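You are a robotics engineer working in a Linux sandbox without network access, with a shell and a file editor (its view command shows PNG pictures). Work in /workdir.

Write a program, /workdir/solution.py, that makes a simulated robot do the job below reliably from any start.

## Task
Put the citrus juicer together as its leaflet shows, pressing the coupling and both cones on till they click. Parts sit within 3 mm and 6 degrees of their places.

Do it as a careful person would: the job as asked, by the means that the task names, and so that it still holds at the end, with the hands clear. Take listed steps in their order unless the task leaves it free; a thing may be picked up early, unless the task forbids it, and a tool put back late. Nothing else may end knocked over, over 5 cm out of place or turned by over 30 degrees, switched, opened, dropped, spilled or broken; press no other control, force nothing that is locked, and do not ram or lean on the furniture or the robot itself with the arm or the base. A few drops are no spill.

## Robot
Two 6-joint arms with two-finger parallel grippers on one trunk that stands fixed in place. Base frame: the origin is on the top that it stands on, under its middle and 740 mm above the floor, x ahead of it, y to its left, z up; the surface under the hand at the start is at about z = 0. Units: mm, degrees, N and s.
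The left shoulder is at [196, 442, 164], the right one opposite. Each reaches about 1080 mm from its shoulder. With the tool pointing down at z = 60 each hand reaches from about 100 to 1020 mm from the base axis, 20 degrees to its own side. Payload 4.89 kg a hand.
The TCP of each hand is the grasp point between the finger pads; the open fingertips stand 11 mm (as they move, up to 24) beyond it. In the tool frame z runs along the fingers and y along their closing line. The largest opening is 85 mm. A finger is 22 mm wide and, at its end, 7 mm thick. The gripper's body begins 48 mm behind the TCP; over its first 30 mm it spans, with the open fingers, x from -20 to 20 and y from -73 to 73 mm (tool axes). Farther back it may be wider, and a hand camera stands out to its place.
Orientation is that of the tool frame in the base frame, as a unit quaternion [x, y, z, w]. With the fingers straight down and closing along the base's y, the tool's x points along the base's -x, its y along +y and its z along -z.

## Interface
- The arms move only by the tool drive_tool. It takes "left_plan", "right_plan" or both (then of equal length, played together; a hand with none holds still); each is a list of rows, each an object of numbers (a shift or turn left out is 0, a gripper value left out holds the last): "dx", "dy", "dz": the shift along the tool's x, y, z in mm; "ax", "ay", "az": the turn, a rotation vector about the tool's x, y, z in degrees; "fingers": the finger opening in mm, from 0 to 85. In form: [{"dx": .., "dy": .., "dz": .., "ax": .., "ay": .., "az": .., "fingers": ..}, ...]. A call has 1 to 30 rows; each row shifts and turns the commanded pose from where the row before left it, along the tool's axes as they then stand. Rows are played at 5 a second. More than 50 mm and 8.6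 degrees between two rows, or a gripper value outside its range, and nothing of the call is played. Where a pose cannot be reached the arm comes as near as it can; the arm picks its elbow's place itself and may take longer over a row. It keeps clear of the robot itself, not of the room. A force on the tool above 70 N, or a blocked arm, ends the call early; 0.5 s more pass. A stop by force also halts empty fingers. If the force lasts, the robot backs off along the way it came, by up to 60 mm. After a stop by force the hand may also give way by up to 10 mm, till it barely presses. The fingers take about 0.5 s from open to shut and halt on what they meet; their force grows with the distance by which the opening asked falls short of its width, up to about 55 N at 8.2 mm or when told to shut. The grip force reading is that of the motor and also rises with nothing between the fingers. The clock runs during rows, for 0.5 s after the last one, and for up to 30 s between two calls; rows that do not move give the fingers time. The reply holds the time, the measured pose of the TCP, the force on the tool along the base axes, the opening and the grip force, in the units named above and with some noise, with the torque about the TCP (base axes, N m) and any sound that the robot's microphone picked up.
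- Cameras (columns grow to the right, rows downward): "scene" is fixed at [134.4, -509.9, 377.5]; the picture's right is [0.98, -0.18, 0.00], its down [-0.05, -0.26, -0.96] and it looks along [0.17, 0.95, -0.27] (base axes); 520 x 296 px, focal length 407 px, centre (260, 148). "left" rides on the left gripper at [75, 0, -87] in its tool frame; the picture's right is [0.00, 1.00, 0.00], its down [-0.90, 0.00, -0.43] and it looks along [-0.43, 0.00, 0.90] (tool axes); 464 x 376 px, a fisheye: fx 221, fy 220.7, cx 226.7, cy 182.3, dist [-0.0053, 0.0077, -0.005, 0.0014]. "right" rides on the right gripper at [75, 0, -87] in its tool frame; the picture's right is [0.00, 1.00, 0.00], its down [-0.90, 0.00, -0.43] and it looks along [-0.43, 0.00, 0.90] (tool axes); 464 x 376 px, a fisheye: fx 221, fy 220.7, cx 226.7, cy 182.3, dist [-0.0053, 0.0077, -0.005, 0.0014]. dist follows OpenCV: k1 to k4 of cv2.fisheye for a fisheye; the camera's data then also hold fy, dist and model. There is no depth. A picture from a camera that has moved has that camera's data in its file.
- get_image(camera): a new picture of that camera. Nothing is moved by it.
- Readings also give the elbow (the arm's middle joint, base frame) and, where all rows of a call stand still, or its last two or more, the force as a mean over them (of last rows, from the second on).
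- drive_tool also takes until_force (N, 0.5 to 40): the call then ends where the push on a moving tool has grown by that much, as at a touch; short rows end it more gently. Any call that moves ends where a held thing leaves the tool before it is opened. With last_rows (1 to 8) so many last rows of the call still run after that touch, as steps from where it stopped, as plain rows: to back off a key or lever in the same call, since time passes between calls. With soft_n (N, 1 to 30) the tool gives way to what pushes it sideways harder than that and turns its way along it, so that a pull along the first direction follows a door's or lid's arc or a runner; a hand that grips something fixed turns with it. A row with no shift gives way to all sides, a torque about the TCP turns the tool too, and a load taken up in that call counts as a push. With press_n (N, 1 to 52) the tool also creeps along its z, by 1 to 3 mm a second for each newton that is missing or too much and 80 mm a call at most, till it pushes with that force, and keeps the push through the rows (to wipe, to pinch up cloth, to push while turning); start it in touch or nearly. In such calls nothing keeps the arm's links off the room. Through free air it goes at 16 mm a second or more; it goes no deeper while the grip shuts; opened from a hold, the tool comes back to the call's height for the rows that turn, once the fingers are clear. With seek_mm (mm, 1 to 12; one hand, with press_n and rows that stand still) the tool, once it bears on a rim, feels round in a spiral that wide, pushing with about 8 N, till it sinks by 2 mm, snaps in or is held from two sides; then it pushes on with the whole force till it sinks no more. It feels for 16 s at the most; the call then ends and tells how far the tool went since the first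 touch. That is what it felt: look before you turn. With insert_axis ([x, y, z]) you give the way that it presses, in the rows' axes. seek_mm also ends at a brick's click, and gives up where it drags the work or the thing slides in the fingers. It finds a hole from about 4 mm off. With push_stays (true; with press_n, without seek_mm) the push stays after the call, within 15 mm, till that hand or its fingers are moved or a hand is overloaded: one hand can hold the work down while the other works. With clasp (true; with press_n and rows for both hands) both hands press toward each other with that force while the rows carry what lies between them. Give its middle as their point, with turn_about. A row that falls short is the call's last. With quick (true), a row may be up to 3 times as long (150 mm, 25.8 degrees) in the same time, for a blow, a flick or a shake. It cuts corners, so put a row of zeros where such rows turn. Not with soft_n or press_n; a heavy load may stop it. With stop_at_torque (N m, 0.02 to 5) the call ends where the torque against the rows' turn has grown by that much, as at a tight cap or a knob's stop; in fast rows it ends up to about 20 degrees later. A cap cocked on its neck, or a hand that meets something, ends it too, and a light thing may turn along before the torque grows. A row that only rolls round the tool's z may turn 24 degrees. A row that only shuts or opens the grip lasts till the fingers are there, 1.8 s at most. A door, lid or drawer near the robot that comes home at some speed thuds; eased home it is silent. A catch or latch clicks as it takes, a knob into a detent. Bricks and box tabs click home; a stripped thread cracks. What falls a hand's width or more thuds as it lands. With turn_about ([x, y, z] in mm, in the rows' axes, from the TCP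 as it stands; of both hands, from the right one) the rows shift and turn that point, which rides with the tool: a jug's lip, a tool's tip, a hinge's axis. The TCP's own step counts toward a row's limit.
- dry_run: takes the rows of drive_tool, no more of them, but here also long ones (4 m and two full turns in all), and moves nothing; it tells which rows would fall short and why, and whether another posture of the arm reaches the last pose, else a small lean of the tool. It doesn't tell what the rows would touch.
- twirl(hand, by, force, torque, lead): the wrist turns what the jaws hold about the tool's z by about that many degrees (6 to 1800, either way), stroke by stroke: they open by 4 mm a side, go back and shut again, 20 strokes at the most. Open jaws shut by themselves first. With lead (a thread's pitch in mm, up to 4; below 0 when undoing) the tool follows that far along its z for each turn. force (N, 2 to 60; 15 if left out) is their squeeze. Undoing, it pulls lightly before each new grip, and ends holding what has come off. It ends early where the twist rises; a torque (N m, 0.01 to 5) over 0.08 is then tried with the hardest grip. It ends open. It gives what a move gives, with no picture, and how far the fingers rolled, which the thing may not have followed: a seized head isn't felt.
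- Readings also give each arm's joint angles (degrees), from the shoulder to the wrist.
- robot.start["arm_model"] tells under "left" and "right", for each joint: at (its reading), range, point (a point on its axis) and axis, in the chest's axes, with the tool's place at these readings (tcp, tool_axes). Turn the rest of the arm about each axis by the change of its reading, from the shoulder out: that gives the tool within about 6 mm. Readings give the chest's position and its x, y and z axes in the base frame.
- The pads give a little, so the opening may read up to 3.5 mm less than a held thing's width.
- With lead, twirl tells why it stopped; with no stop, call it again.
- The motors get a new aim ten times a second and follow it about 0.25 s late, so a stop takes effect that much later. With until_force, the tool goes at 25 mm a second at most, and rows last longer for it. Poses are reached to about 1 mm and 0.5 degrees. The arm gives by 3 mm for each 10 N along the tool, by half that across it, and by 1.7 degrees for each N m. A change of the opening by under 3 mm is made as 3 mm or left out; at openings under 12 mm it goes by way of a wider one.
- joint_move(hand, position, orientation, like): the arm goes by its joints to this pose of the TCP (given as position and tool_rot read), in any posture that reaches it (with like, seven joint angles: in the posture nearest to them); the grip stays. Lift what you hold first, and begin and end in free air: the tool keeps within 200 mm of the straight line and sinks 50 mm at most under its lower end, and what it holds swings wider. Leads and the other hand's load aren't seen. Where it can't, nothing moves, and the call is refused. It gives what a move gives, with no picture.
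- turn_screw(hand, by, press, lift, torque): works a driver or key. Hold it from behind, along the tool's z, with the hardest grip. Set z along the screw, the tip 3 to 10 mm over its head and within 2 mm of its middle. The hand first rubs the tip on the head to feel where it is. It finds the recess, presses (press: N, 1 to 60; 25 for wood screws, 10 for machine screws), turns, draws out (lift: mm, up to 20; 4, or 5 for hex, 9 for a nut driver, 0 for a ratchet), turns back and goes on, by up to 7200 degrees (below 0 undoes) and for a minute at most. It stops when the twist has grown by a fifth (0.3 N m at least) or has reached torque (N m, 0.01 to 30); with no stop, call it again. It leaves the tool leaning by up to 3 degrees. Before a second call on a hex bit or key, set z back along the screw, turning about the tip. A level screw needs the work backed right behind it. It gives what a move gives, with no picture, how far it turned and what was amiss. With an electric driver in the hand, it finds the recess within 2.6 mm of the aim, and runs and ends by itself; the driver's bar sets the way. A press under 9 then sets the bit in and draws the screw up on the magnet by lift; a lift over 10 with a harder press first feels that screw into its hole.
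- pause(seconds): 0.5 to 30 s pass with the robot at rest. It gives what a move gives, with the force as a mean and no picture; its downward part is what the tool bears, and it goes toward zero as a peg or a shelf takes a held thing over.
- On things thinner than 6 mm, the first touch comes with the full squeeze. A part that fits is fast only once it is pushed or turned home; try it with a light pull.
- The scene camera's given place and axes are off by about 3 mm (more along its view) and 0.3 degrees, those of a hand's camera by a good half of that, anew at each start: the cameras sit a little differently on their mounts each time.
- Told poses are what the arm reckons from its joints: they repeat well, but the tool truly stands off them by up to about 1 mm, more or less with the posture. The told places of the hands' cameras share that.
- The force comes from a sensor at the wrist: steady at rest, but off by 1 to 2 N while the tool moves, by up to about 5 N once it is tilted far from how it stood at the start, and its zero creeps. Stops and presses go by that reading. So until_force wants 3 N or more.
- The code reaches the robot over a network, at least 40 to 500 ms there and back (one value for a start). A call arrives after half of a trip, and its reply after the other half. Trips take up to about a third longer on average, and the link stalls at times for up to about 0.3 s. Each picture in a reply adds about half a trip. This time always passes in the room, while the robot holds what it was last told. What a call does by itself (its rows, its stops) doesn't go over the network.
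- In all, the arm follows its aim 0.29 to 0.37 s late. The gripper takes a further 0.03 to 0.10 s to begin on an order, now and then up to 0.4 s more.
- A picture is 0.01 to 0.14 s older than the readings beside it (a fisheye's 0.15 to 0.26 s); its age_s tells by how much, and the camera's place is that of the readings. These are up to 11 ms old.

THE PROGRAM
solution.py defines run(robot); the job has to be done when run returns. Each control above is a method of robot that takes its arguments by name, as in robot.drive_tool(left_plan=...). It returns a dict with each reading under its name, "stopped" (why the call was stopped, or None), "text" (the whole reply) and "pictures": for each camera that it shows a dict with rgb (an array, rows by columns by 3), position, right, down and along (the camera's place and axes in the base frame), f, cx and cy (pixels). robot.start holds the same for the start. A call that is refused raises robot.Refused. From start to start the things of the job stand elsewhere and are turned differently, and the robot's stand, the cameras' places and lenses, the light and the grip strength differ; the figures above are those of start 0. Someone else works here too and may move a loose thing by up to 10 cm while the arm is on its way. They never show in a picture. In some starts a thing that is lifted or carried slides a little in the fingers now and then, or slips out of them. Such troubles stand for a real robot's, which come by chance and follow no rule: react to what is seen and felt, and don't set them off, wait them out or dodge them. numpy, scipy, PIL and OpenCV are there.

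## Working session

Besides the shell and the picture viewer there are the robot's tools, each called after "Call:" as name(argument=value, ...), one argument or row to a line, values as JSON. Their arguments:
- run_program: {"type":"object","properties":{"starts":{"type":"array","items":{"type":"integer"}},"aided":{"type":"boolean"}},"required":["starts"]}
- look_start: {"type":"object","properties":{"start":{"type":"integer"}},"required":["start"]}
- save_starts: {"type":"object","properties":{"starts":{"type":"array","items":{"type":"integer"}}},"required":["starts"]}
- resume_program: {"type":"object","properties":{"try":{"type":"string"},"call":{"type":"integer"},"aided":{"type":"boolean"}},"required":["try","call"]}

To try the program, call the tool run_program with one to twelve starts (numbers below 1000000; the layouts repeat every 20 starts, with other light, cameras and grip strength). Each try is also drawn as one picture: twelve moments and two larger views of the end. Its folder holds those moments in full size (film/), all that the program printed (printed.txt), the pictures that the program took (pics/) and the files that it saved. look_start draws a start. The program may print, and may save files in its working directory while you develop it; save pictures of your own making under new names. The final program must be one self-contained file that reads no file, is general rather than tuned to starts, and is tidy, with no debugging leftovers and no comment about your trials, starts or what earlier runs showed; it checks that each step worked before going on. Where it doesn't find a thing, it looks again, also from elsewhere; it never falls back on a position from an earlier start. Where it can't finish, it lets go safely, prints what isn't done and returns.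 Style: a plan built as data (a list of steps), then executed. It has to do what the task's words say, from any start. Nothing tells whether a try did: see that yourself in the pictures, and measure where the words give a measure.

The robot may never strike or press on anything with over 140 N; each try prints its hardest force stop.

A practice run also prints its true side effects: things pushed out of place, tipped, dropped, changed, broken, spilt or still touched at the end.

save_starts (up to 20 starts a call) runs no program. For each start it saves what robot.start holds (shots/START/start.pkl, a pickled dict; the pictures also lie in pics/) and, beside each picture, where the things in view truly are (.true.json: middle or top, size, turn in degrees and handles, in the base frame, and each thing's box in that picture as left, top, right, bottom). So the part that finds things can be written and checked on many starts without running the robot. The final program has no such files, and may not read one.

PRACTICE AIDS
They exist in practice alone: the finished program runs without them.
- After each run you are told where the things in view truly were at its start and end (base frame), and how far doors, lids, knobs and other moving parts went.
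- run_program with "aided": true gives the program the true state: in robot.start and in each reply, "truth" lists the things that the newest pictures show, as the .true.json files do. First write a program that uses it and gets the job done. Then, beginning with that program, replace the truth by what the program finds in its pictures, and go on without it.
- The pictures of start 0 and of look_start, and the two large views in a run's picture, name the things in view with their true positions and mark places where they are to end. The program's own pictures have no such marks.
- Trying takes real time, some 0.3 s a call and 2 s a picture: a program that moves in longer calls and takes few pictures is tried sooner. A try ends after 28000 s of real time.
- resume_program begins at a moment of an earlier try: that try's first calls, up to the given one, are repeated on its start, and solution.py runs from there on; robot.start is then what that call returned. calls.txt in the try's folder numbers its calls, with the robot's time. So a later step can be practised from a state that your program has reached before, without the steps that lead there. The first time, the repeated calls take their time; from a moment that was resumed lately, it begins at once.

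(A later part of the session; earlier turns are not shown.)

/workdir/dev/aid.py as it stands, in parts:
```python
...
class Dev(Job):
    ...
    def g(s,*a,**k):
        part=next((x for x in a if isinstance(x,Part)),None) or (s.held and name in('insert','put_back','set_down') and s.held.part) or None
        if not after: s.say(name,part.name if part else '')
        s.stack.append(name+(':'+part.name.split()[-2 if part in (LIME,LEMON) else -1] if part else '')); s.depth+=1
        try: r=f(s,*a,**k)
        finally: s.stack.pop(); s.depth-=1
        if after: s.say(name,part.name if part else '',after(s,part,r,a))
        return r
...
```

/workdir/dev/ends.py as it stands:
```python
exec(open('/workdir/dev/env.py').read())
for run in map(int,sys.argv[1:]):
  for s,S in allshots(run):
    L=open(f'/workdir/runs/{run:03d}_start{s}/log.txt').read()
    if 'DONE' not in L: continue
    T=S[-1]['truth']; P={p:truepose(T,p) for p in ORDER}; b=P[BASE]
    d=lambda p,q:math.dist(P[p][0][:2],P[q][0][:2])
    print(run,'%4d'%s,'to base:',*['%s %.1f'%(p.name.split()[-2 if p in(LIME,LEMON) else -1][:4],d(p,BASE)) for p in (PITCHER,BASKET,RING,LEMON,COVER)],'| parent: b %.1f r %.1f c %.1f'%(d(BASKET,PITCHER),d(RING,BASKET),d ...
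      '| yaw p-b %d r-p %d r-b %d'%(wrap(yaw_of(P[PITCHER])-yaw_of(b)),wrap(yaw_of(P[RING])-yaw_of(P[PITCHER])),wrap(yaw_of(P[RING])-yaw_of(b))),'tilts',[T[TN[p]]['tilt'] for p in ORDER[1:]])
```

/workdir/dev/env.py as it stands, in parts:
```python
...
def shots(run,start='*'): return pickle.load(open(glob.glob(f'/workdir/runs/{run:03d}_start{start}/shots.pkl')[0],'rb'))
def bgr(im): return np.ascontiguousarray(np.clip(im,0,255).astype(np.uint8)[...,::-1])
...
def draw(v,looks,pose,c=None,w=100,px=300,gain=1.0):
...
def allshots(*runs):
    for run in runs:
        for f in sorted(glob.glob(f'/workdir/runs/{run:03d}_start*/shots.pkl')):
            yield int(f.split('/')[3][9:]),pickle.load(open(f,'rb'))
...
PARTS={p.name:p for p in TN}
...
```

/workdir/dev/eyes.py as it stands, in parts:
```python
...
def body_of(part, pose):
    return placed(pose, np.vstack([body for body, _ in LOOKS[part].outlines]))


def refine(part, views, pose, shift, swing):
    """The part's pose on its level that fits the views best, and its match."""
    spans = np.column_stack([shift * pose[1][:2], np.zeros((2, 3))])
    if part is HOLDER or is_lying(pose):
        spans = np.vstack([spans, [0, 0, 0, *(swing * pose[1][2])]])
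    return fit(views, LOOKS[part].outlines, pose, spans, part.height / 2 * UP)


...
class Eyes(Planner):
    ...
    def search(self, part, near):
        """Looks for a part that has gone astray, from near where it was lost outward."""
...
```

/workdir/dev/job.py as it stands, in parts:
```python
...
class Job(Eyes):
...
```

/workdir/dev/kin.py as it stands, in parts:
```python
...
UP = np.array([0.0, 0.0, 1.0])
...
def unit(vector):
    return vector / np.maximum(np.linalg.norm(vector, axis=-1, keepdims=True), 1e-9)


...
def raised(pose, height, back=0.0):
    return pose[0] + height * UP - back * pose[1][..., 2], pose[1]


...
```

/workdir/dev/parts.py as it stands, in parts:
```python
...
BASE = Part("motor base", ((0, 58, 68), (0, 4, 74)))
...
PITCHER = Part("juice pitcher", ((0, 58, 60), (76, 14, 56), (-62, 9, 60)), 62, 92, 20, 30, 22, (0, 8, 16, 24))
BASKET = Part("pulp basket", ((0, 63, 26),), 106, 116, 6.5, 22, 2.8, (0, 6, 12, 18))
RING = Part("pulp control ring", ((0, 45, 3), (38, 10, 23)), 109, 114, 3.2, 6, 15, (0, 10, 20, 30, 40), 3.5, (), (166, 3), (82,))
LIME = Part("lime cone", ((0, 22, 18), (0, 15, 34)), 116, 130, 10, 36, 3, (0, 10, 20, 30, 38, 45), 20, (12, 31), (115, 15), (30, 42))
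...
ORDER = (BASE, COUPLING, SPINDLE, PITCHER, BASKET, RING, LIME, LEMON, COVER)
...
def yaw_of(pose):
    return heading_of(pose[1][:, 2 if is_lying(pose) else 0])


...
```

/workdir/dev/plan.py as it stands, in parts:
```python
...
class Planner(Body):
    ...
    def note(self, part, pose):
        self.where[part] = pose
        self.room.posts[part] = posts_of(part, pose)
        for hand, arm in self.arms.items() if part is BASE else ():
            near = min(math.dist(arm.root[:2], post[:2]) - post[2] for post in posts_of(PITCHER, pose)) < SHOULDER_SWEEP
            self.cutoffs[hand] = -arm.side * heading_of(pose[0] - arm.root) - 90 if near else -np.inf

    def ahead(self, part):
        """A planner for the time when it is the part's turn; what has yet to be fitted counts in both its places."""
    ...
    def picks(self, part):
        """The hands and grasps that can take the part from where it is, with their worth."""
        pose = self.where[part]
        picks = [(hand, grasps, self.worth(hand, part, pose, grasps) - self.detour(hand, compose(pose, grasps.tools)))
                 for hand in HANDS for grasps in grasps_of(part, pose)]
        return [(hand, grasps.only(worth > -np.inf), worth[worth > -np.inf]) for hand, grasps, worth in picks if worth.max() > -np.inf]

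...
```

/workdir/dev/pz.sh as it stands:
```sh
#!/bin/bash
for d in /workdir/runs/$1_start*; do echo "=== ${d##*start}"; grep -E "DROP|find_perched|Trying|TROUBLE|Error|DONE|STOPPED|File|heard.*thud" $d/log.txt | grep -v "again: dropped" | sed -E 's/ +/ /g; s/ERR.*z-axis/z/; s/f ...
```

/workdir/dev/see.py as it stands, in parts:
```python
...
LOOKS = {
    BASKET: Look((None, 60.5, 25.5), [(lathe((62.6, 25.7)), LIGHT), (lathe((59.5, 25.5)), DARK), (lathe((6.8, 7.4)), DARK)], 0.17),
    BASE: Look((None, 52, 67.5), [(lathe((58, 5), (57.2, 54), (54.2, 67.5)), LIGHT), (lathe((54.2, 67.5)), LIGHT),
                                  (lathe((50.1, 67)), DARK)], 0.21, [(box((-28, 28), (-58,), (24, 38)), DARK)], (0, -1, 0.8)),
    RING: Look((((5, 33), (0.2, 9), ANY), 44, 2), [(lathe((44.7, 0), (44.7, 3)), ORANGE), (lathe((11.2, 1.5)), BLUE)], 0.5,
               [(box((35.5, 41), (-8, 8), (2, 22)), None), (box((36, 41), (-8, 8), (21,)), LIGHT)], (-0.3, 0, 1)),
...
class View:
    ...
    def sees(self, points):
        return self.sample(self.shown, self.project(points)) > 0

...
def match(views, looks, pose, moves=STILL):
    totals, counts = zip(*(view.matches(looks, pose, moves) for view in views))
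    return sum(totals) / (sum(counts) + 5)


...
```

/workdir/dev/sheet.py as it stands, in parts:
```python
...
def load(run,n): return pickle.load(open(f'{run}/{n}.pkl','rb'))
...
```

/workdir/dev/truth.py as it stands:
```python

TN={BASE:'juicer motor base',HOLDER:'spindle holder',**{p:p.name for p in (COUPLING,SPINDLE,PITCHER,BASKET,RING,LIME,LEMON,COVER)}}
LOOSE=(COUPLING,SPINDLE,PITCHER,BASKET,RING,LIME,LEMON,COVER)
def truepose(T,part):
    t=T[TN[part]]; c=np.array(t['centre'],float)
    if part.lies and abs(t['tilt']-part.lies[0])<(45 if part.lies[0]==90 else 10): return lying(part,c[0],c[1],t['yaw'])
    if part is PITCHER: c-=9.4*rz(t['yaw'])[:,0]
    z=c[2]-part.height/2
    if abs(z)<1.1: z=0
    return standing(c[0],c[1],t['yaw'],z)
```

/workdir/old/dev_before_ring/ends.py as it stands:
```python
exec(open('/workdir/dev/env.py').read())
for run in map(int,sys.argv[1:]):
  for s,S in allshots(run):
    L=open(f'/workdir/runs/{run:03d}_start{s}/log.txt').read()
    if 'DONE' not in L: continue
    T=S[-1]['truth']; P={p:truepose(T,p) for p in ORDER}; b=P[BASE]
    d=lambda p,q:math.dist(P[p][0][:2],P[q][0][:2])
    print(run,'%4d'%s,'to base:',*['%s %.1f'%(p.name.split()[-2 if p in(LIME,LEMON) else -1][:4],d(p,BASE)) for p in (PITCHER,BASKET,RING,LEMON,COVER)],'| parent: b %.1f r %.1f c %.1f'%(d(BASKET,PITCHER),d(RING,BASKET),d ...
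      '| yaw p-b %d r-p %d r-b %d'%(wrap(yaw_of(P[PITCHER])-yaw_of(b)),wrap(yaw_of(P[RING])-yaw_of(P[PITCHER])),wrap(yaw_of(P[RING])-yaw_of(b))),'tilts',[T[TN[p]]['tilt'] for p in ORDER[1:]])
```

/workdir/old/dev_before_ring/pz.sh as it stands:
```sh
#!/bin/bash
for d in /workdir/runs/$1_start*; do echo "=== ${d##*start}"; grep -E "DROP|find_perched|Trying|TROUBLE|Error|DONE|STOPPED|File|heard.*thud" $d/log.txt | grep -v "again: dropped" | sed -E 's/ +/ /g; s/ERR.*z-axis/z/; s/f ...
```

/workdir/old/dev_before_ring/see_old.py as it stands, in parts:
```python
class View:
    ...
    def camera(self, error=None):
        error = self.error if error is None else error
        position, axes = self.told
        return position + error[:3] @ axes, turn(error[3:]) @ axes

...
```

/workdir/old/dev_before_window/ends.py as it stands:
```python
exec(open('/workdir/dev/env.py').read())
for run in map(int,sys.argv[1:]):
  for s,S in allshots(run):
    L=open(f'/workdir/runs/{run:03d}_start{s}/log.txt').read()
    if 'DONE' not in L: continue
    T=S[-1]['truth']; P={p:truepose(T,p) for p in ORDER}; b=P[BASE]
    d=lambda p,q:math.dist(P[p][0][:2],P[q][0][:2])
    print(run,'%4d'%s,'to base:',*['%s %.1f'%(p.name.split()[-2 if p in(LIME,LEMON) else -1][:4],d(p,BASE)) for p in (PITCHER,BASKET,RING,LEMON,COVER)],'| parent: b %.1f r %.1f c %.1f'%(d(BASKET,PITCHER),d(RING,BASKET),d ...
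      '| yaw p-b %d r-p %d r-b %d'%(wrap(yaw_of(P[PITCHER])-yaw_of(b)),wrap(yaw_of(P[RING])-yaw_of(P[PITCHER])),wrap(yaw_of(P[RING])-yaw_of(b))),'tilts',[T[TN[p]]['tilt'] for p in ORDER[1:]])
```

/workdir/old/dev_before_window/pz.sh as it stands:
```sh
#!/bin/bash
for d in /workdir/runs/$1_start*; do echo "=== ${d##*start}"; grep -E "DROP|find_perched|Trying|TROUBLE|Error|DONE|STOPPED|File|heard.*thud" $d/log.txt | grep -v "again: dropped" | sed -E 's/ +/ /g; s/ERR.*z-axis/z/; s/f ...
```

```bash
cd /workdir; dev/pz.sh 038 8; python3 dev/ends.py 38 | cut -c1-170
```

```text
=== 300
 510 STOPPED stopped in row 4 (right hand): the held thing left the tool; the commanded pose is now the measured one
DONE
=== 301
 252 STOPPED stopped in row 2 (right hand): the held thing left the tool; the commanded pose is now the measured one
! the right arm didn't get through.
 278 FP basket True [0.5] 0.54 at [407. 127.8 119. ] yaw 0 z [0. 0. 1.] TRUE [407.0, 128.0, 119.0] 0
 347 STOPPED stopped in row 3 (right hand): the held thing left the tool; the commanded pose is now the measured one
! the right arm didn't get through.
DONE
=== 302
 629 STOPPED stopped in row 4 (right hand): the held thing left the tool; the commanded pose is now the measured one
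DONE
=== 303
 306 STOPPED stopped in row 1 (right hand): the held thing left the tool; the commanded pose is now the measured one
! the right arm didn't get through.
 329 FP basket False [0.02] 0.12 at [217.2 426.4 166.2] yaw 120 z [-0. -0. 1.] TRUE [222.0, 447.0, 68.0] 57
! the basket isn't to be seen.
 422 FP basket False [0.01] 0.14 at [217.2 426.4 166.2] yaw 120 z [-0. -0. 1.] TRUE [222.0, 447.0, 68.0] 57
! the basket isn't to be seen.
 510 FP basket False [0.03] 0.12 at [217.2 426.4 166.2] yaw 120 z [-0. -0. 1.] TRUE [222.0, 447.0, 68.0] 57
! the basket isn't to be seen.
TROUBLE all tries have failed
=== 304
DONE
=== 305
DONE
=== 306
 248 STOPPED stopped in row 4 (right hand): the held thing left the tool; the commanded pose is now the measured one
! the right arm didn't get through.
 383 STOPPED stopped in row 4 (right hand): the held thing left the tool; the commanded pose is now the measured one
! the right arm didn't get through.
 422 FP basket False [0.03] 0.12 at [405.6 183. 189.4] yaw 0 z [-0.01 0. 1. ] TRUE [487.0, 90.0, 13.0] 0
 456 STOPPED stopped in row 4 (right hand): the held thing left the tool; the commanded pose is now the measured one
! the right arm didn't get through.
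 488 FP basket False [0.04] 0.09 at [486.1 89.8 121.1] yaw -0 z [-0. 0. 1.] TRUE [484.0, 91.0, 13.0] 0
DONE
=== 307
 459 STOPPED stopped in row 3 (right hand): the held thing left the tool; the commanded pose is now the measured one
 536 STOPPED stopped in row 3 (right hand): the held thing left the tool; the commanded pose is now the measured one
DONE
=== 308
DONE
=== 309
DONE
=== 310
! no hand reaches the lime.
TROUBLE all tries have failed
=== 311
! no hand reaches the pitcher.
DONE
38  300 to base: pitc 1.2 bask 1.0 ring 1.0 lemo 0.0 cove 0.0 | parent: b 0.6 r 0.0 c 1.0 | yaw p-b 0 r-p 0 r-b 0 tilts [0, 0, 0, 0, 0, 0, 0, 0]
38  301 to base: pitc 0.3 bask 1.4 ring 1.4 lemo 1.4 cove 2.2 | parent: b 1.3 r 0.0 c 1.0 | yaw p-b 0 r-p 0 r-b 0 tilts [0, 1, 0, 0, 0, 1, 1, 0]
38  302 to base: pitc 1.4 bask 1.0 ring 1.4 lemo 0.0 cove 1.4 | parent: b 1.2 r 1.0 c 1.0 | yaw p-b 1 r-p 0 r-b 1 tilts [0, 1, 0, 0, 0, 0, 0, 0]
38  304 to base: pitc 1.7 bask 2.0 ring 2.0 lemo 1.0 cove 1.0 | parent: b 0.5 r 0.0 c 1.0 | yaw p-b -1 r-p -1 r-b -2 tilts [0, 1, 0, 0, 0, 1, 1, 0]
38  305 to base: pitc 1.0 bask 2.0 ring 2.2 lemo 1.0 cove 1.4 | parent: b 1.3 r 1.0 c 1.4 | yaw p-b 0 r-p -1 r-b -1 tilts [0, 1, 0, 0, 0, 0, 0, 0]
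38  306 to base: pitc 0.8 bask 1.0 ring 0.0 lemo 1.0 cove 0.0 | parent: b 0.5 r 1.0 c 1.0 | yaw p-b 0 r-p 0 r-b 0 tilts [0, 0, 0, 0, 0, 0, 0, 0]
38  307 to base: pitc 0.8 bask 1.0 ring 1.0 lemo 0.0 cove 0.0 | parent: b 1.3 r 0.0 c 1.0 | yaw p-b 0 r-p 5 r-b 5 tilts [0, 0, 0, 0, 0, 0, 0, 0]
38  308 to base: pitc 0.3 bask 1.4 ring 1.0 lemo 1.0 cove 2.2 | parent: b 1.2 r 1.0 c 1.0 | yaw p-b 0 r-p 1 r-b 1 tilts [0, 0, 0, 0, 0, 0, 0, 0]
38  309 to base: pitc 0.6 bask 0.0 ring 0.0 lemo 0.0 cove 0.0 | parent: b 0.6 r 0.0 c 0.0 | yaw p-b 1 r-p -1 r-b 0 tilts [0, 0, 0, 0, 0, 0, 0, 0]
38  311 to base: pitc 1.4 bask 1.0 ring 1.0 lemo 1.0 cove 1.4 | parent: b 1.4 r 0.0 c 1.0 | yaw p-b -5 r-p 1 r-b -4 tilts [0, 0, 0, 0, 0, 0, 0, 0]
```

```bash
cd /workdir && python3 dev/lg.py 38 310 | cut -c1-600; python3 dev/lg.py 38 310 380 410 f | cut -c1-150 | head -20; cat > /tmp/state.py <<'E'
exec(open('/workdir/dev/env.py').read())
import re
class Fake: pass
def restore(run,s,i=-1):
    S=shots(run,s); x=S[i]
    R=Fake(); R.start=pickle.load(open(f'/workdir/shots/{s%20}/start.pkl','rb')); R.start.update(x['state']); J=Job(R)
    L=open(f'/workdir/runs/{run:03d}_start{s}/log.txt').read()
    w,a,b=map(float,re.search(r'wall ([\d.]+) leaflet \((?:np.float64\()?([\d.-]+)\)?, (?:np.float64\()?([\d.-]+)',L).groups())
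    J.room.wall=w; J.room.leaflet=(a,b); J.room.right_end=w-960
    for n,p in x['where'].items(): J.note(PARTS[n],p)
    J.fitted=[PARTS[n] for n in x['fitted']]; J.mounts={y['hand']:y['mount'] for y in S}
    return J,S
E
cat > /tmp/a1.py <<'E'
exec(open('/tmp/state.py').read())
J,S=restore(38,310); print(J.room.leaflet,J.where[LIME][0],[p.name for p in J.fitted])
J.fitted=list(ORDER[:6])
print('now',[(h,w.round(1)) for h,g,w in J.picks(LIME)])
i=[i for i,x in enumerate(S) if x['tag'].startswith('fit')][0]
J,S=restore(38,310,i); print(J.where[LIME][0],J.where[BASE][0],yaw_of(J.where[BASE]))
K=J.ahead(LIME); print('ahead',[(h,(w+g.prices).round(1),g.prices) for h,g,w in K.picks(LIME)])
E
python3 /tmp/a1.py
```

```text
===== 310
gather | 
31 COUPLING: | r L38 | s5.0 | heard snap | 
110 SPINDLE: | r L0 | s1.0 | 
161 PITCHER: | r L0 | s0.1 | align pitcher | orient_anew pitcher at [394.6 117.8 92. ] yaw 76 ERR [-0.1 -2.1 0. ] yaw -0 | 
221 BASKET: | l L0 | s10.7 | tap_about | s0.3 | align pitcher | track pitcher T 0.39 at [392.8 127.1 92. ] yaw 72 ERR [-2. 7.2 0. ] yaw -4 | track pitcher T 0.34 at [395.8 117.3 92. ] yaw -4 ERR [1.1 -2.6 0. ] yaw -80 | orient_anew pitcher at [395.8 117.3 92. ] yaw -4 ERR [1.1 -2.6 0. ] yaw -80 | track base T 0.39 at [395.8 117.3 37. ] yaw 77 ERR [0.8 -2.7 -0. ] yaw 0 | straighten pitcher | track pitcher T 0.43 at [395.8 117.3 92. ] yaw -4 ERR [1.1 -2.6 0. ] yaw -80 | track pitcher T 0.48 at [395.8 117.3 92. ] yaw -8 ERR [1.1 -2.6 0. ] yaw -84 | track pitcher T 0.54 at [395.8 117.3 92. ] yaw -
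352 RING: | r L0 | s-0.1 | align ring | orient_anew ring at [395.9 118.7 120.5] yaw 75 ERR [-0.1 -0.3 -0.5] yaw -1 | 
400 LIME: | 
   400 Trying again: no hand reaches the lime. | 
   400 Trying again: no hand reaches the lime. | 
   400 Trying again: no hand reaches the lime. | 
   400 Trying again: no hand reaches the lime. | 
   400 Trying again: no hand reaches the lime. | 
   400 Trying again: no hand reaches the lime. | 
   400 Trying again: no hand reaches the lime. | 
   400 Trying again: no hand reaches the lime. | 
   400 Trying again: no hand reaches the lime. | 
   400 Trying again: no hand reaches the lime. | 
   400 Trying again: no hand reaches the lime. | 
   400 Trying again: no hand reaches the lime. | 
   400 Trying again: no hand reaches the lime. | 
   400 Trying again: no hand reaches the lime. | 
   400 Trying again: no hand reaches the lime. | 
   400 Trying again: no hand reaches the lime. | 
   400 TROUBLE all tries have failed | cpu 11
===== 310
390 sink short -0.1
392 grip r 14 -> 13.9 [405.9 154.7 147.8] [1. -0.3 0.9]
394 check_seat ring
397 track ring T 0.82 at [395.6 118.6 120.5] yaw 76 ERR [-0.4 -0.4 -0.5] yaw -0
397 align ring
400 track ring T 0.76 at [395.9 118.7 120.5] yaw 75 ERR [-0.1 -0.3 -0.5] yaw -1
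400 orient_anew ring at [395.9 118.7 120.5] yaw 75 ERR [-0.1 -0.3 -0.5] yaw -1
400 fit lime
400 pick lime
400 Trying again: no hand reaches the lime.
400 pick lime
400 Trying again: no hand reaches the lime.
400 pick lime
400 Trying again: no hand reaches the lime.
400 pick lime
400 Trying again: no hand reaches the lime.
400 pick lime
400 Trying again: no hand reaches the lime.
400 pick lime
(540.0, 95.0) [505.11033333  77.80666667   0.        ] ['motor base', 'drive coupling', 'drive spindle', 'juice pitcher', 'pulp basket', 'pulp control ring']
now []
[505.11033333  77.80666667   0.        ] [394.         118.19333333   0.        ] 76.29057627539187
ahead [('left', array([-2.4]), array([5.33333333])), ('right', array([-2.8]), array([5.33333333]))]
```

```bash
cd /workdir && grep -nE "" runs/038_start310/log.txt | awk -F: '{print $2":"$3}' | awk '$1>=268 && $1<=352' | grep -vE "^ *[0-9]+ +\. " | sed -E 's/ +/ /g; s/juice |pulp |motor //g' | cut -c1-130 | head -60
```

```text
 275 sink short 0.3:
 277 grip l 30 -> 30.7 [395.4 119.8 132.9] [-0.3 0.3 0.2]:
 278 check_seat basket:
 282 look 24 l [394. 111. 296.]:
 282 track basket True 0.59 at [395.2 119.3 119. ] yaw 0 ERR [-0.8 -0.7 0. ] yaw -89 tilt 0:
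 282 align pitcher:
 282 orient pitcher None at [394.6 117.8 92. ] yaw 76 ERR [-0.1 -2.1 0. ] yaw -0 tilt 0:
 286 look 25 l [380. 246. 277.]:
 286 track pitcher True 0.39 at [392.8 127.1 92. ] yaw 72 ERR [-2. 7.2 0. ] yaw -4 tilt 0:
 289 look 26 l [498. 232. 258.]:
 289 track pitcher True 0.34 at [395.8 117.3 92. ] yaw -4 ERR [ 1.1 -2.6 0. ] yaw -80 tilt 0:
 289 orient pitcher None at [395.8 117.3 92. ] yaw -4 ERR [ 1.1 -2.6 0. ] yaw -80 tilt 0:
 289 orient_anew pitcher at [395.8 117.3 92. ] yaw -4 ERR [ 1.1 -2.6 0. ] yaw -80 tilt 0:
 293 look 27 l [565. 80. 173.]:
 293 track base True 0.39 at [395.8 117.3 37. ] yaw 77 ERR [ 0.8 -2.7 -0. ] yaw 0 tilt 0:
 293 orient base None at [395.8 117.3 37. ] yaw 77 ERR [ 0.8 -2.7 -0. ] yaw 0 tilt 0:
 293 straighten pitcher:
 295 grip l 17 -> 16.8 [498.2 3.3 116. ] [-0.3 -1. 0.1]:
 299 look 28 l [550. 106. 278.]:
 299 track pitcher True 0.43 at [395.8 117.3 92. ] yaw -4 ERR [ 1.1 -2.6 0. ] yaw -80 tilt 0:
 308 orient pitcher None at [395.8 117.3 92. ] yaw 21 ERR [ 1.1 -2.6 0. ] yaw -55 tilt 0:
 312 look 29 l [474. 211. 270.]:
 312 track pitcher True 0.48 at [395.8 117.3 92. ] yaw -8 ERR [ 1.1 -2.6 0. ] yaw -84 tilt 0:
 316 look 30 l [437. 214. 239.]:
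 316 track pitcher True 0.54 at [395.8 117.3 92. ] yaw -8 ERR [ 1.1 -2.6 0. ] yaw -84 tilt 0:
 323 look 31 l [527. 136. 238.]:
 323 track pitcher True 0.59 at [395.8 117.3 92. ] yaw 60 ERR [ 1.1 -2.6 0. ] yaw -16 tilt 0:
 331 look 32 l [467. 212. 241.]:
 331 track pitcher True 0.47 at [395.8 117.3 92. ] yaw -8 ERR [ 1.1 -2.6 0. ] yaw -84 tilt 0:
 334 look 33 l [509. 95. 239.]:
 334 track pitcher True 0.62 at [395.8 117.3 92. ] yaw 43 ERR [ 1.1 -2.6 0. ] yaw -33 tilt 0:
 334 orient_anew pitcher at [395.8 117.3 92. ] yaw 21 ERR [ 1.1 -2.6 0. ] yaw -55 tilt 0:
 334 orient base None at [395.8 117.3 37. ] yaw 77 ERR [ 0.8 -2.7 -0. ] yaw 0 tilt 0:
 334 straighten pitcher:
 338 look 34 l [540. 171. 278.]:
 338 track pitcher True 0.43 at [395.8 117.3 92. ] yaw 21 ERR [ 1.1 -2.6 0. ] yaw -55 tilt 0:
 348 orient pitcher None at [395.8 117.3 92. ] yaw 46 ERR [ 1.1 -2.6 0. ] yaw -30 tilt 0:
 352 look 35 l [451. 231. 258.]:
 352 track pitcher True 0.54 at [395.8 117.3 92. ] yaw 76 ERR [ 1.1 -2.6 0. ] yaw 0 tilt 0:
 352 orient pitcher None at [395.8 117.3 92. ] yaw 76 ERR [ 1.1 -2.6 0. ] yaw 0 tilt 0:
 352 orient_anew pitcher at [395.8 117.3 92. ] yaw 76 ERR [ 1.1 -2.6 0. ] yaw 0 tilt 0:
 352 orient base None at [395.8 117.3 37. ] yaw 77 ERR [ 0.8 -2.7 -0. ] yaw 0 tilt 0:
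 352 fit control ring:
 352 pick control ring:
 352 orient pitcher None at [395.8 117.3 92. ] yaw 76 ERR [ 1.1 -2.6 0. ] yaw 0 tilt 0:
 352 orient control ring None at [ 450.2 -236.4 11.5] yaw 104 ERR [-0.8 -2.4 0. ] yaw -1 tilt 0:
 352 choose right seat lean 0 w 6:
```

```bash
cd /workdir && cat > /tmp/a2.py <<'E'
exec(open('/tmp/state.py').read())
S=shots(38,310); ims=[]
for i in (24,25,26,29):
    x=S[i]; v=NV(x); t=truepose(x['truth'],BASKET); t=(np.array([396,119.5,106.]),np.eye(3))
    p,sc=refine(BASKET,[v],(np.array([395.2,119.3,106]),np.eye(3)),8,12)
    print(i,p[0].round(1),round(sc,2),'true',match([v],LOOKS[BASKET].outlines,t).round(2),unit(v.camera[0]-raised(p,26)[0]).round(2),x['mount'].round(1))
    ims.append(draw(v,LOOKS[BASKET].outlines,p,p[0]+20*UP,w=220,px=440))
cv2.imwrite('v/a.png',np.vstack([np.hstack(ims[:2]),np.hstack(ims[2:])]))
E
python3 /tmp/a2.py
```

```text
24 [395.2 119.3 106. ] 0.59 true [0.52] [-0.01 -0.05  1.  ] [ 74.6   0.2 -89.8]
25 [392.9 127.3 106. ] 0.39 true [0.4] [-0.07  0.63  0.77] [ 74.6   0.2 -89.8]
26 [395.7 117.5 106. ] 0.34 true [0.16] [0.52 0.58 0.63] [ 74.6   0.2 -89.8]
29 [395.4 119.5 106. ] 0.48 true [0.43] [0.43 0.5  0.75] [ 74.6   0.2 -89.8]
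```

View /workdir/v/a.png

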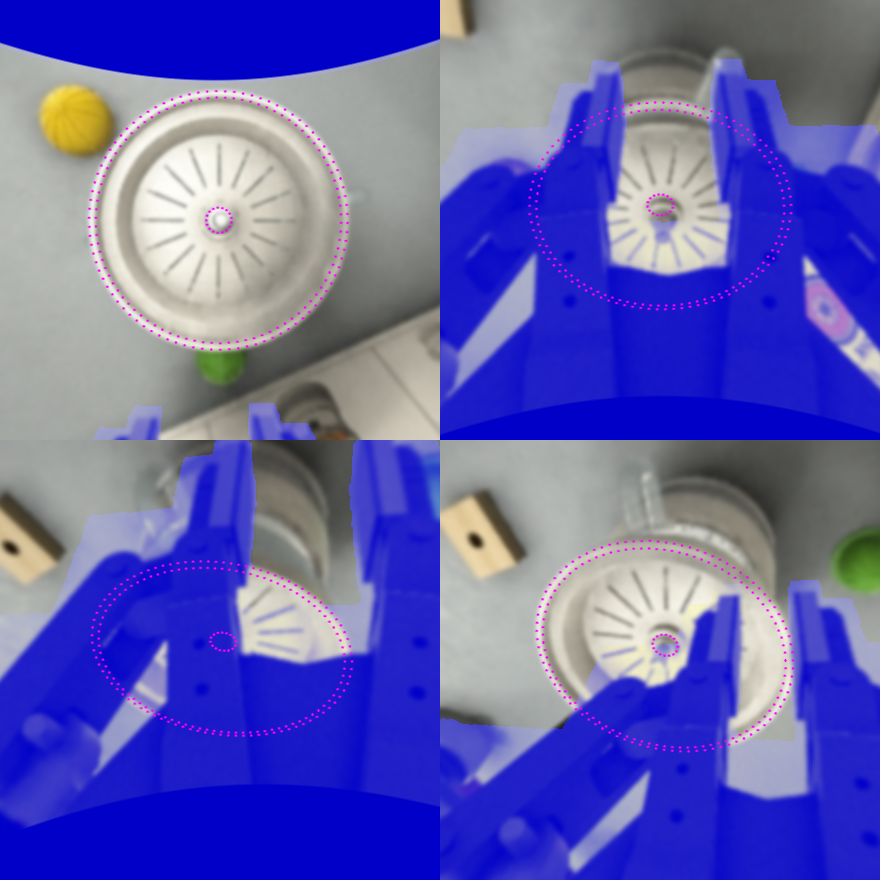

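```bash
cd /workdir && cat > /tmp/a3.py <<'E'
exec(open('/tmp/state.py').read())
rows=[]
for run in (33,38):
  for s,S in allshots(run):
    for x in S:
        tag=x['tag']
        if x['held'] is None and not tag.startswith('align') and 'orient:' not in tag: continue
        if 'search' in tag or 'examine' in tag or 'read_coupling' in tag: continue
        F=x['fitted']; host=BASKET if BASKET.name in F else BASE
        if x['held'] is None:
            m=re.findall(r'(?:orient|orient_anew|align):(\w+)',tag)[-1]
            if m not in('base','pitcher','ring'): continue
            p={'base':BASE,'pitcher':PITCHER,'ring':RING}[m]
            if p.name not in F: continue
            host=p if p is RING or host is BASE else host
        v=NV(x); w=x['where'][host.name]
        if TN[host] not in x['seen']: continue
        t=truepose(x['truth'],host)
        if np.linalg.norm((t[0]-w[0])[:2])>9: continue
        pose,sc=refine(host,[v],w,8,12)
        share=v.sees(body_of(host,pose)).mean(); steep=unit(v.camera[0]-raised(pose,host.height)[0])[2]
        rows.append((host.name,x['held'] is not None,share,steep,sc,np.linalg.norm((pose[0]-t[0])[:2]),run,s))
pickle.dump(rows,open('/tmp/a3.pkl','wb'))
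for n in sorted({r[0] for r in rows}):
  for held in (0,1):
    R=np.array([r[2:6] for r in rows if r[0]==n and r[1]==held and r[3]>0.6]).reshape(-1,4)
    print(n,'held' if held else 'free',' '.join('%.1f-%.1f: n%d max%.1f mean%.1f |'%(a,b,len(q),q[:,3].max(),q[:,3].mean()) for a,b in ((0,.3),(.3,.5),(.5,.7),(.7,1.1)) if len(q:=R[(R[:,0]>=a)&(R[:,0]<b)])))
E
python3 /tmp/a3.py; python3 dev/lg.py 38 307 | grep -A8 RING: | cut -c1-900;  python3 dev/lg.py 38 311 | grep -A9 PITCHER: | cut -c1-700
```

```text
juice pitcher free 0.0-0.3: n2 max5.6 mean4.4 | 0.3-0.5: n8 max3.2 mean1.8 | 0.5-0.7: n9 max2.5 mean1.6 | 0.7-1.1: n31 max3.2 mean1.6 |
juice pitcher held 
motor base free 0.7-1.1: n2 max1.0 mean0.9 |
motor base held 0.5-0.7: n3 max2.1 mean1.8 | 0.7-1.1: n88 max2.2 mean0.9 |
pulp basket free 0.0-0.3: n9 max3.1 mean1.7 | 0.3-0.5: n17 max7.8 mean1.7 | 0.5-0.7: n9 max1.4 mean0.9 | 0.7-1.1: n66 max2.5 mean1.0 |
pulp basket held 0.7-1.1: n85 max2.1 mean0.9 |
pulp control ring free 0.0-0.3: n1 max0.4 mean0.4 | 0.3-0.5: n5 max2.2 mean1.9 | 0.5-0.7: n4 max1.0 mean0.6 | 0.7-1.1: n52 max1.4 mean0.8 |
pulp control ring held 
330 RING: | r L0 | s0.1 | align ring | orient_anew ring at [140.4 145.5 120.5] yaw -168 ERR [0.4 0.5 -0.5] yaw 1 | 
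383 LIME: | r L0 | s1.4 | press_home lime | heard snap | 
   459 STOPPED stopped in row 3 (right hand): the held thing left the tool | 
467 LEMON: | r L0 | s1.3 | press_home lemon | heard snap | 
   536 STOPPED stopped in row 3 (right hand): the held thing left the tool | align pitcher | orient_anew pitcher at [142.1 145.8 92. ] yaw -166 ERR [1.8 0. 0. ] yaw 3 | align ring | orient_anew ring at [140.4 146.2 120.5] yaw -157 ERR [0.4 -0.8 -0.5] yaw 0 | straighten ring | orient_anew ring at [140.2 147.1 120.5] yaw -161 ERR [-0.8 0.1 -0.5] yaw 0 | straighten ring | orient_anew ring at [140.6 147.2 120.5] yaw -161 ERR [-0.4 0.2 -0.5] yaw -0 | straighten ring | orient_anew ring at [140.9 146.6 120.5] yaw -162 ERR [-0.1 -0.4 -0.5] yaw -1 | straighten ring | orient_anew ring at [140.9 148. 120.5] yaw -160 ERR [-0.1 1. -0.5] yaw 1 | straighten ring | orient_anew ring at [141.3 146.6 120.5] yaw -162 ERR [0.3 -0.4 -0.5] yaw -1 | straighten ring | orient_anew ring at [141.2 147.6 120.5] yaw -163 ERR [0.2 0.6 -0.5] yaw 0 | 
667 COVER: | r L20 | s1.3 | DONE | cpu 18
377 PITCHER: | r L0 | s31.7 | tap_about | s0.8 | align pitcher | orient_anew pitcher at [206.9 320.2 92. ] yaw 158 ERR [1.2 0.7 0. ] yaw 0 | straighten pitcher | 
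   468 Trying again: no hand reaches the pitcher. | orient_anew pitcher at [206.7 320.6 92. ] yaw 158 ERR [1. 1.1 0. ] yaw -0 | straighten pitcher | 
   471 Trying again: no hand reaches the pitcher. | orient_anew pitcher at [206.5 320.9 92. ] yaw 158 ERR [0.7 1.4 0. ] yaw 0 | straighten pitcher | 
   475 Trying again: no hand reaches the pitcher. | orient_anew pitcher at [207.4 320.9 92. ] yaw 159 ERR [1.7 1.4 0. ] yaw 1 | straighten pitcher | 
   479 Trying again: no hand reaches the pitcher. | orient_anew pitcher at [206.5 320.4 92. ] yaw 158 ERR [0.7 0.9 0. ] yaw 0 | straighten pitcher | 
   483 Trying again: no hand reaches the pitcher. | orient_anew pitcher at [206.9 320.2 92. ] yaw 158 ERR [1.1 0.7 0. ] yaw -0 | straighten pitcher | 
   487 Trying again: no hand reaches the pitcher. | orient_anew pitcher at [206.4 320.4 92. ] yaw 158 ERR [0.7 1. -0. ] yaw 0 | straighten pitcher | 
   492 Trying again: no hand reaches the pitcher. | orient_anew pitcher at [206. 320.1 92. ] yaw 158 ERR [0.3 0.6 -0. ] yaw 0 | straighten pitcher | 
   495 Trying again: no hand reaches the pitcher. | orient_anew pitcher at [207.1 321. 92. ] yaw 158 ERR [1.4 1.6 -0. ] yaw 0 | straighten pitcher | 
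   501 Trying again: no hand reaches the pitcher. | orient_anew pitcher at [206.5 320.4 92. ] yaw 158 ERR [0.7 0.9 -0. ] yaw 0 | straighten pitcher | 
```

```bash
cd /workdir && python3 dev/lg.py 38 307 425 600 f | grep -vE "orient_anew|push" | cut -c1-130 | head -50; python3 - <<'E'
exec(open('/tmp/state.py').read())
S=shots(38,307)
for i,x in enumerate(S):
    if 380<x['state']['time_s']<600 and 'pulp control ring' in x['seen']: print(i,x['state']['time_s'],x['tag'][:30],x['truth']['pulp control ring']['yaw'],end=' | ')
E
```

```text
===== 307
427 sink short 1.4
437 grip r 44 -> 44.4 [140.8 145.9 142.3] [0.1 0.2 0.5]
439 press_home lime
440 grip r 12 -> 12.5 [140.7 146.2 187.3] [0. -0.3 -0.5]
458 heard snap
459 STOPPED stopped in row 3 (right hand): the held thing left the tool
463 grip r 22 -> 22.1 [141.3 147.4 169.4] [0.2 0. 0. ]
464 check_seat lime
467 track lime T 0.76 at [141.3 146.5 133. ] yaw -15 ERR [0.3 0.5 0. ] yaw 154
467 fit lemon
467 pick lemon
467 choose right seat lean 0 w 56
470 grip r 70 -> 70.1 [82.9 114.5 217.2] [-0.3 0. 0.4]
475 track lemon T 0.85 at [318.7 356.7 23. ] yaw 0 ERR [-0.3 -0.3 0. ] yaw 117
479 track lemon T 0.81 at [319. 356.7 23. ] yaw 0 ERR [-0. -0.3 0. ] yaw 117
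485 grip r 0 -> 55.9 [319.2 356.9 22.8] [0.1 0.4 0.1]
488 insert lemon
492 track basket T 0.5 at [141.6 146.8 119. ] yaw 0 ERR [0.6 0.8 0. ] yaw 77
503 sink short 1.3
513 grip r 64 -> 64.8 [141.8 146.6 142.9] [-0.1 0.2 -0.2]
515 press_home lemon
517 grip r 16 -> 16.3 [141.7 146.5 212.2] [0.4 -0.1 -0.1]
535 heard snap
536 STOPPED stopped in row 3 (right hand): the held thing left the tool
539 grip r 26 -> 25.9 [142.7 146.5 183.3] [0.3 0.1 -0.1]
540 check_seat lemon
544 track lemon T 0.85 at [141.3 145.6 142. ] yaw 0 ERR [0.3 -0.4 0. ] yaw 117
544 align pitcher
551 track pitcher T 0.25 at [142.1 145.8 92. ] yaw -166 ERR [1.8 0. 0. ] yaw 3
551 align ring
557 track ring T 0.57 at [140.4 146.2 120.5] yaw -157 ERR [0.4 -0.8 -0.5] yaw 0
557 straighten ring
559 grip r 29 -> 29.3 [183.4 172.3 183.5] [0. 0.5 -0.2]
565 track ring T 0.53 at [141.2 145.8 120.5] yaw -158 ERR [1.2 -1.2 -0.5] yaw -1
578 track ring T 0.62 at [140.2 147.1 120.5] yaw -161 ERR [-0.8 0.1 -0.5] yaw 0
578 straighten ring
582 track ring T 0.52 at [141.9 145. 120.5] yaw -163 ERR [0.9 -2. -0.5] yaw -2
594 track ring T 0.64 at [140.6 147.2 120.5] yaw -161 ERR [-0.4 0.2 -0.5] yaw -0
594 straighten ring
598 track ring T 0.54 at [141.7 145. 120.5] yaw -164 ERR [0.7 -2. -0.5] yaw -3
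34 382.6 align:ring orient_anew:ring in -169.0 | 35 390.0 fit:lime pick:lime -169.0 | 36 394.2 fit:lime pick:lime -169.0 | 37 416.3 fit:lime insert:lime inspect -169.0 | 38 467.4 fit:lime check_seat:lime inspe -157.0 | 39 475.1 fit:lemon pick:lemon -157.0 | 40 479.2 fit:lemon pick:lemon -157.0 | 41 492.4 fit:lemon insert:lemon inspect -157.0 | 42 544.4 fit:lemon check_seat:lemon ins -157.0 | 43 551.3 align:pitcher orient_anew:pitc -157.0 | 44 557.0 align:ring orient_anew:ring in -157.0 | 45 565.1 align:ring straighten:ring -157.0 | 46 578.3 align:ring orient_anew:ring in -161.0 | 47 581.9 align:ring straighten:ring -161.0 | 48 594.4 align:ring orient_anew:ring in -161.0 | 49 597.6 align:ring straighten:ring -161.0 | 
```

```bash
cd /workdir && python3 - <<'E'
exec(open('/workdir/dev/env.py').read())
S=shots(38,303)
I=[i for i,x in enumerate(S) if 'find_perched' in x['tag']][:3]; print(I,S[I[0]]['truth']['pulp basket'],S[I[0]]['truth']['juicer motor base']['centre'])
I+= [I[-1]+1]
cv2.imwrite('v/a.png',np.vstack([np.hstack([bgr(S[i]['pic']['rgb']) for i in I[k:k+2]]) for k in (0,2)]))
E
```

```text
[32, 33, 34] {'name': 'pulp basket', 'centre': [222.0, 447.0, 68.0], 'size': [125.0, 125.0, 26.0], 'yaw': 17.0, 'tilt': 57, 'foot_top_z': [-14.0, 149.0]} [215.0, 355.0, 37.0]
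```

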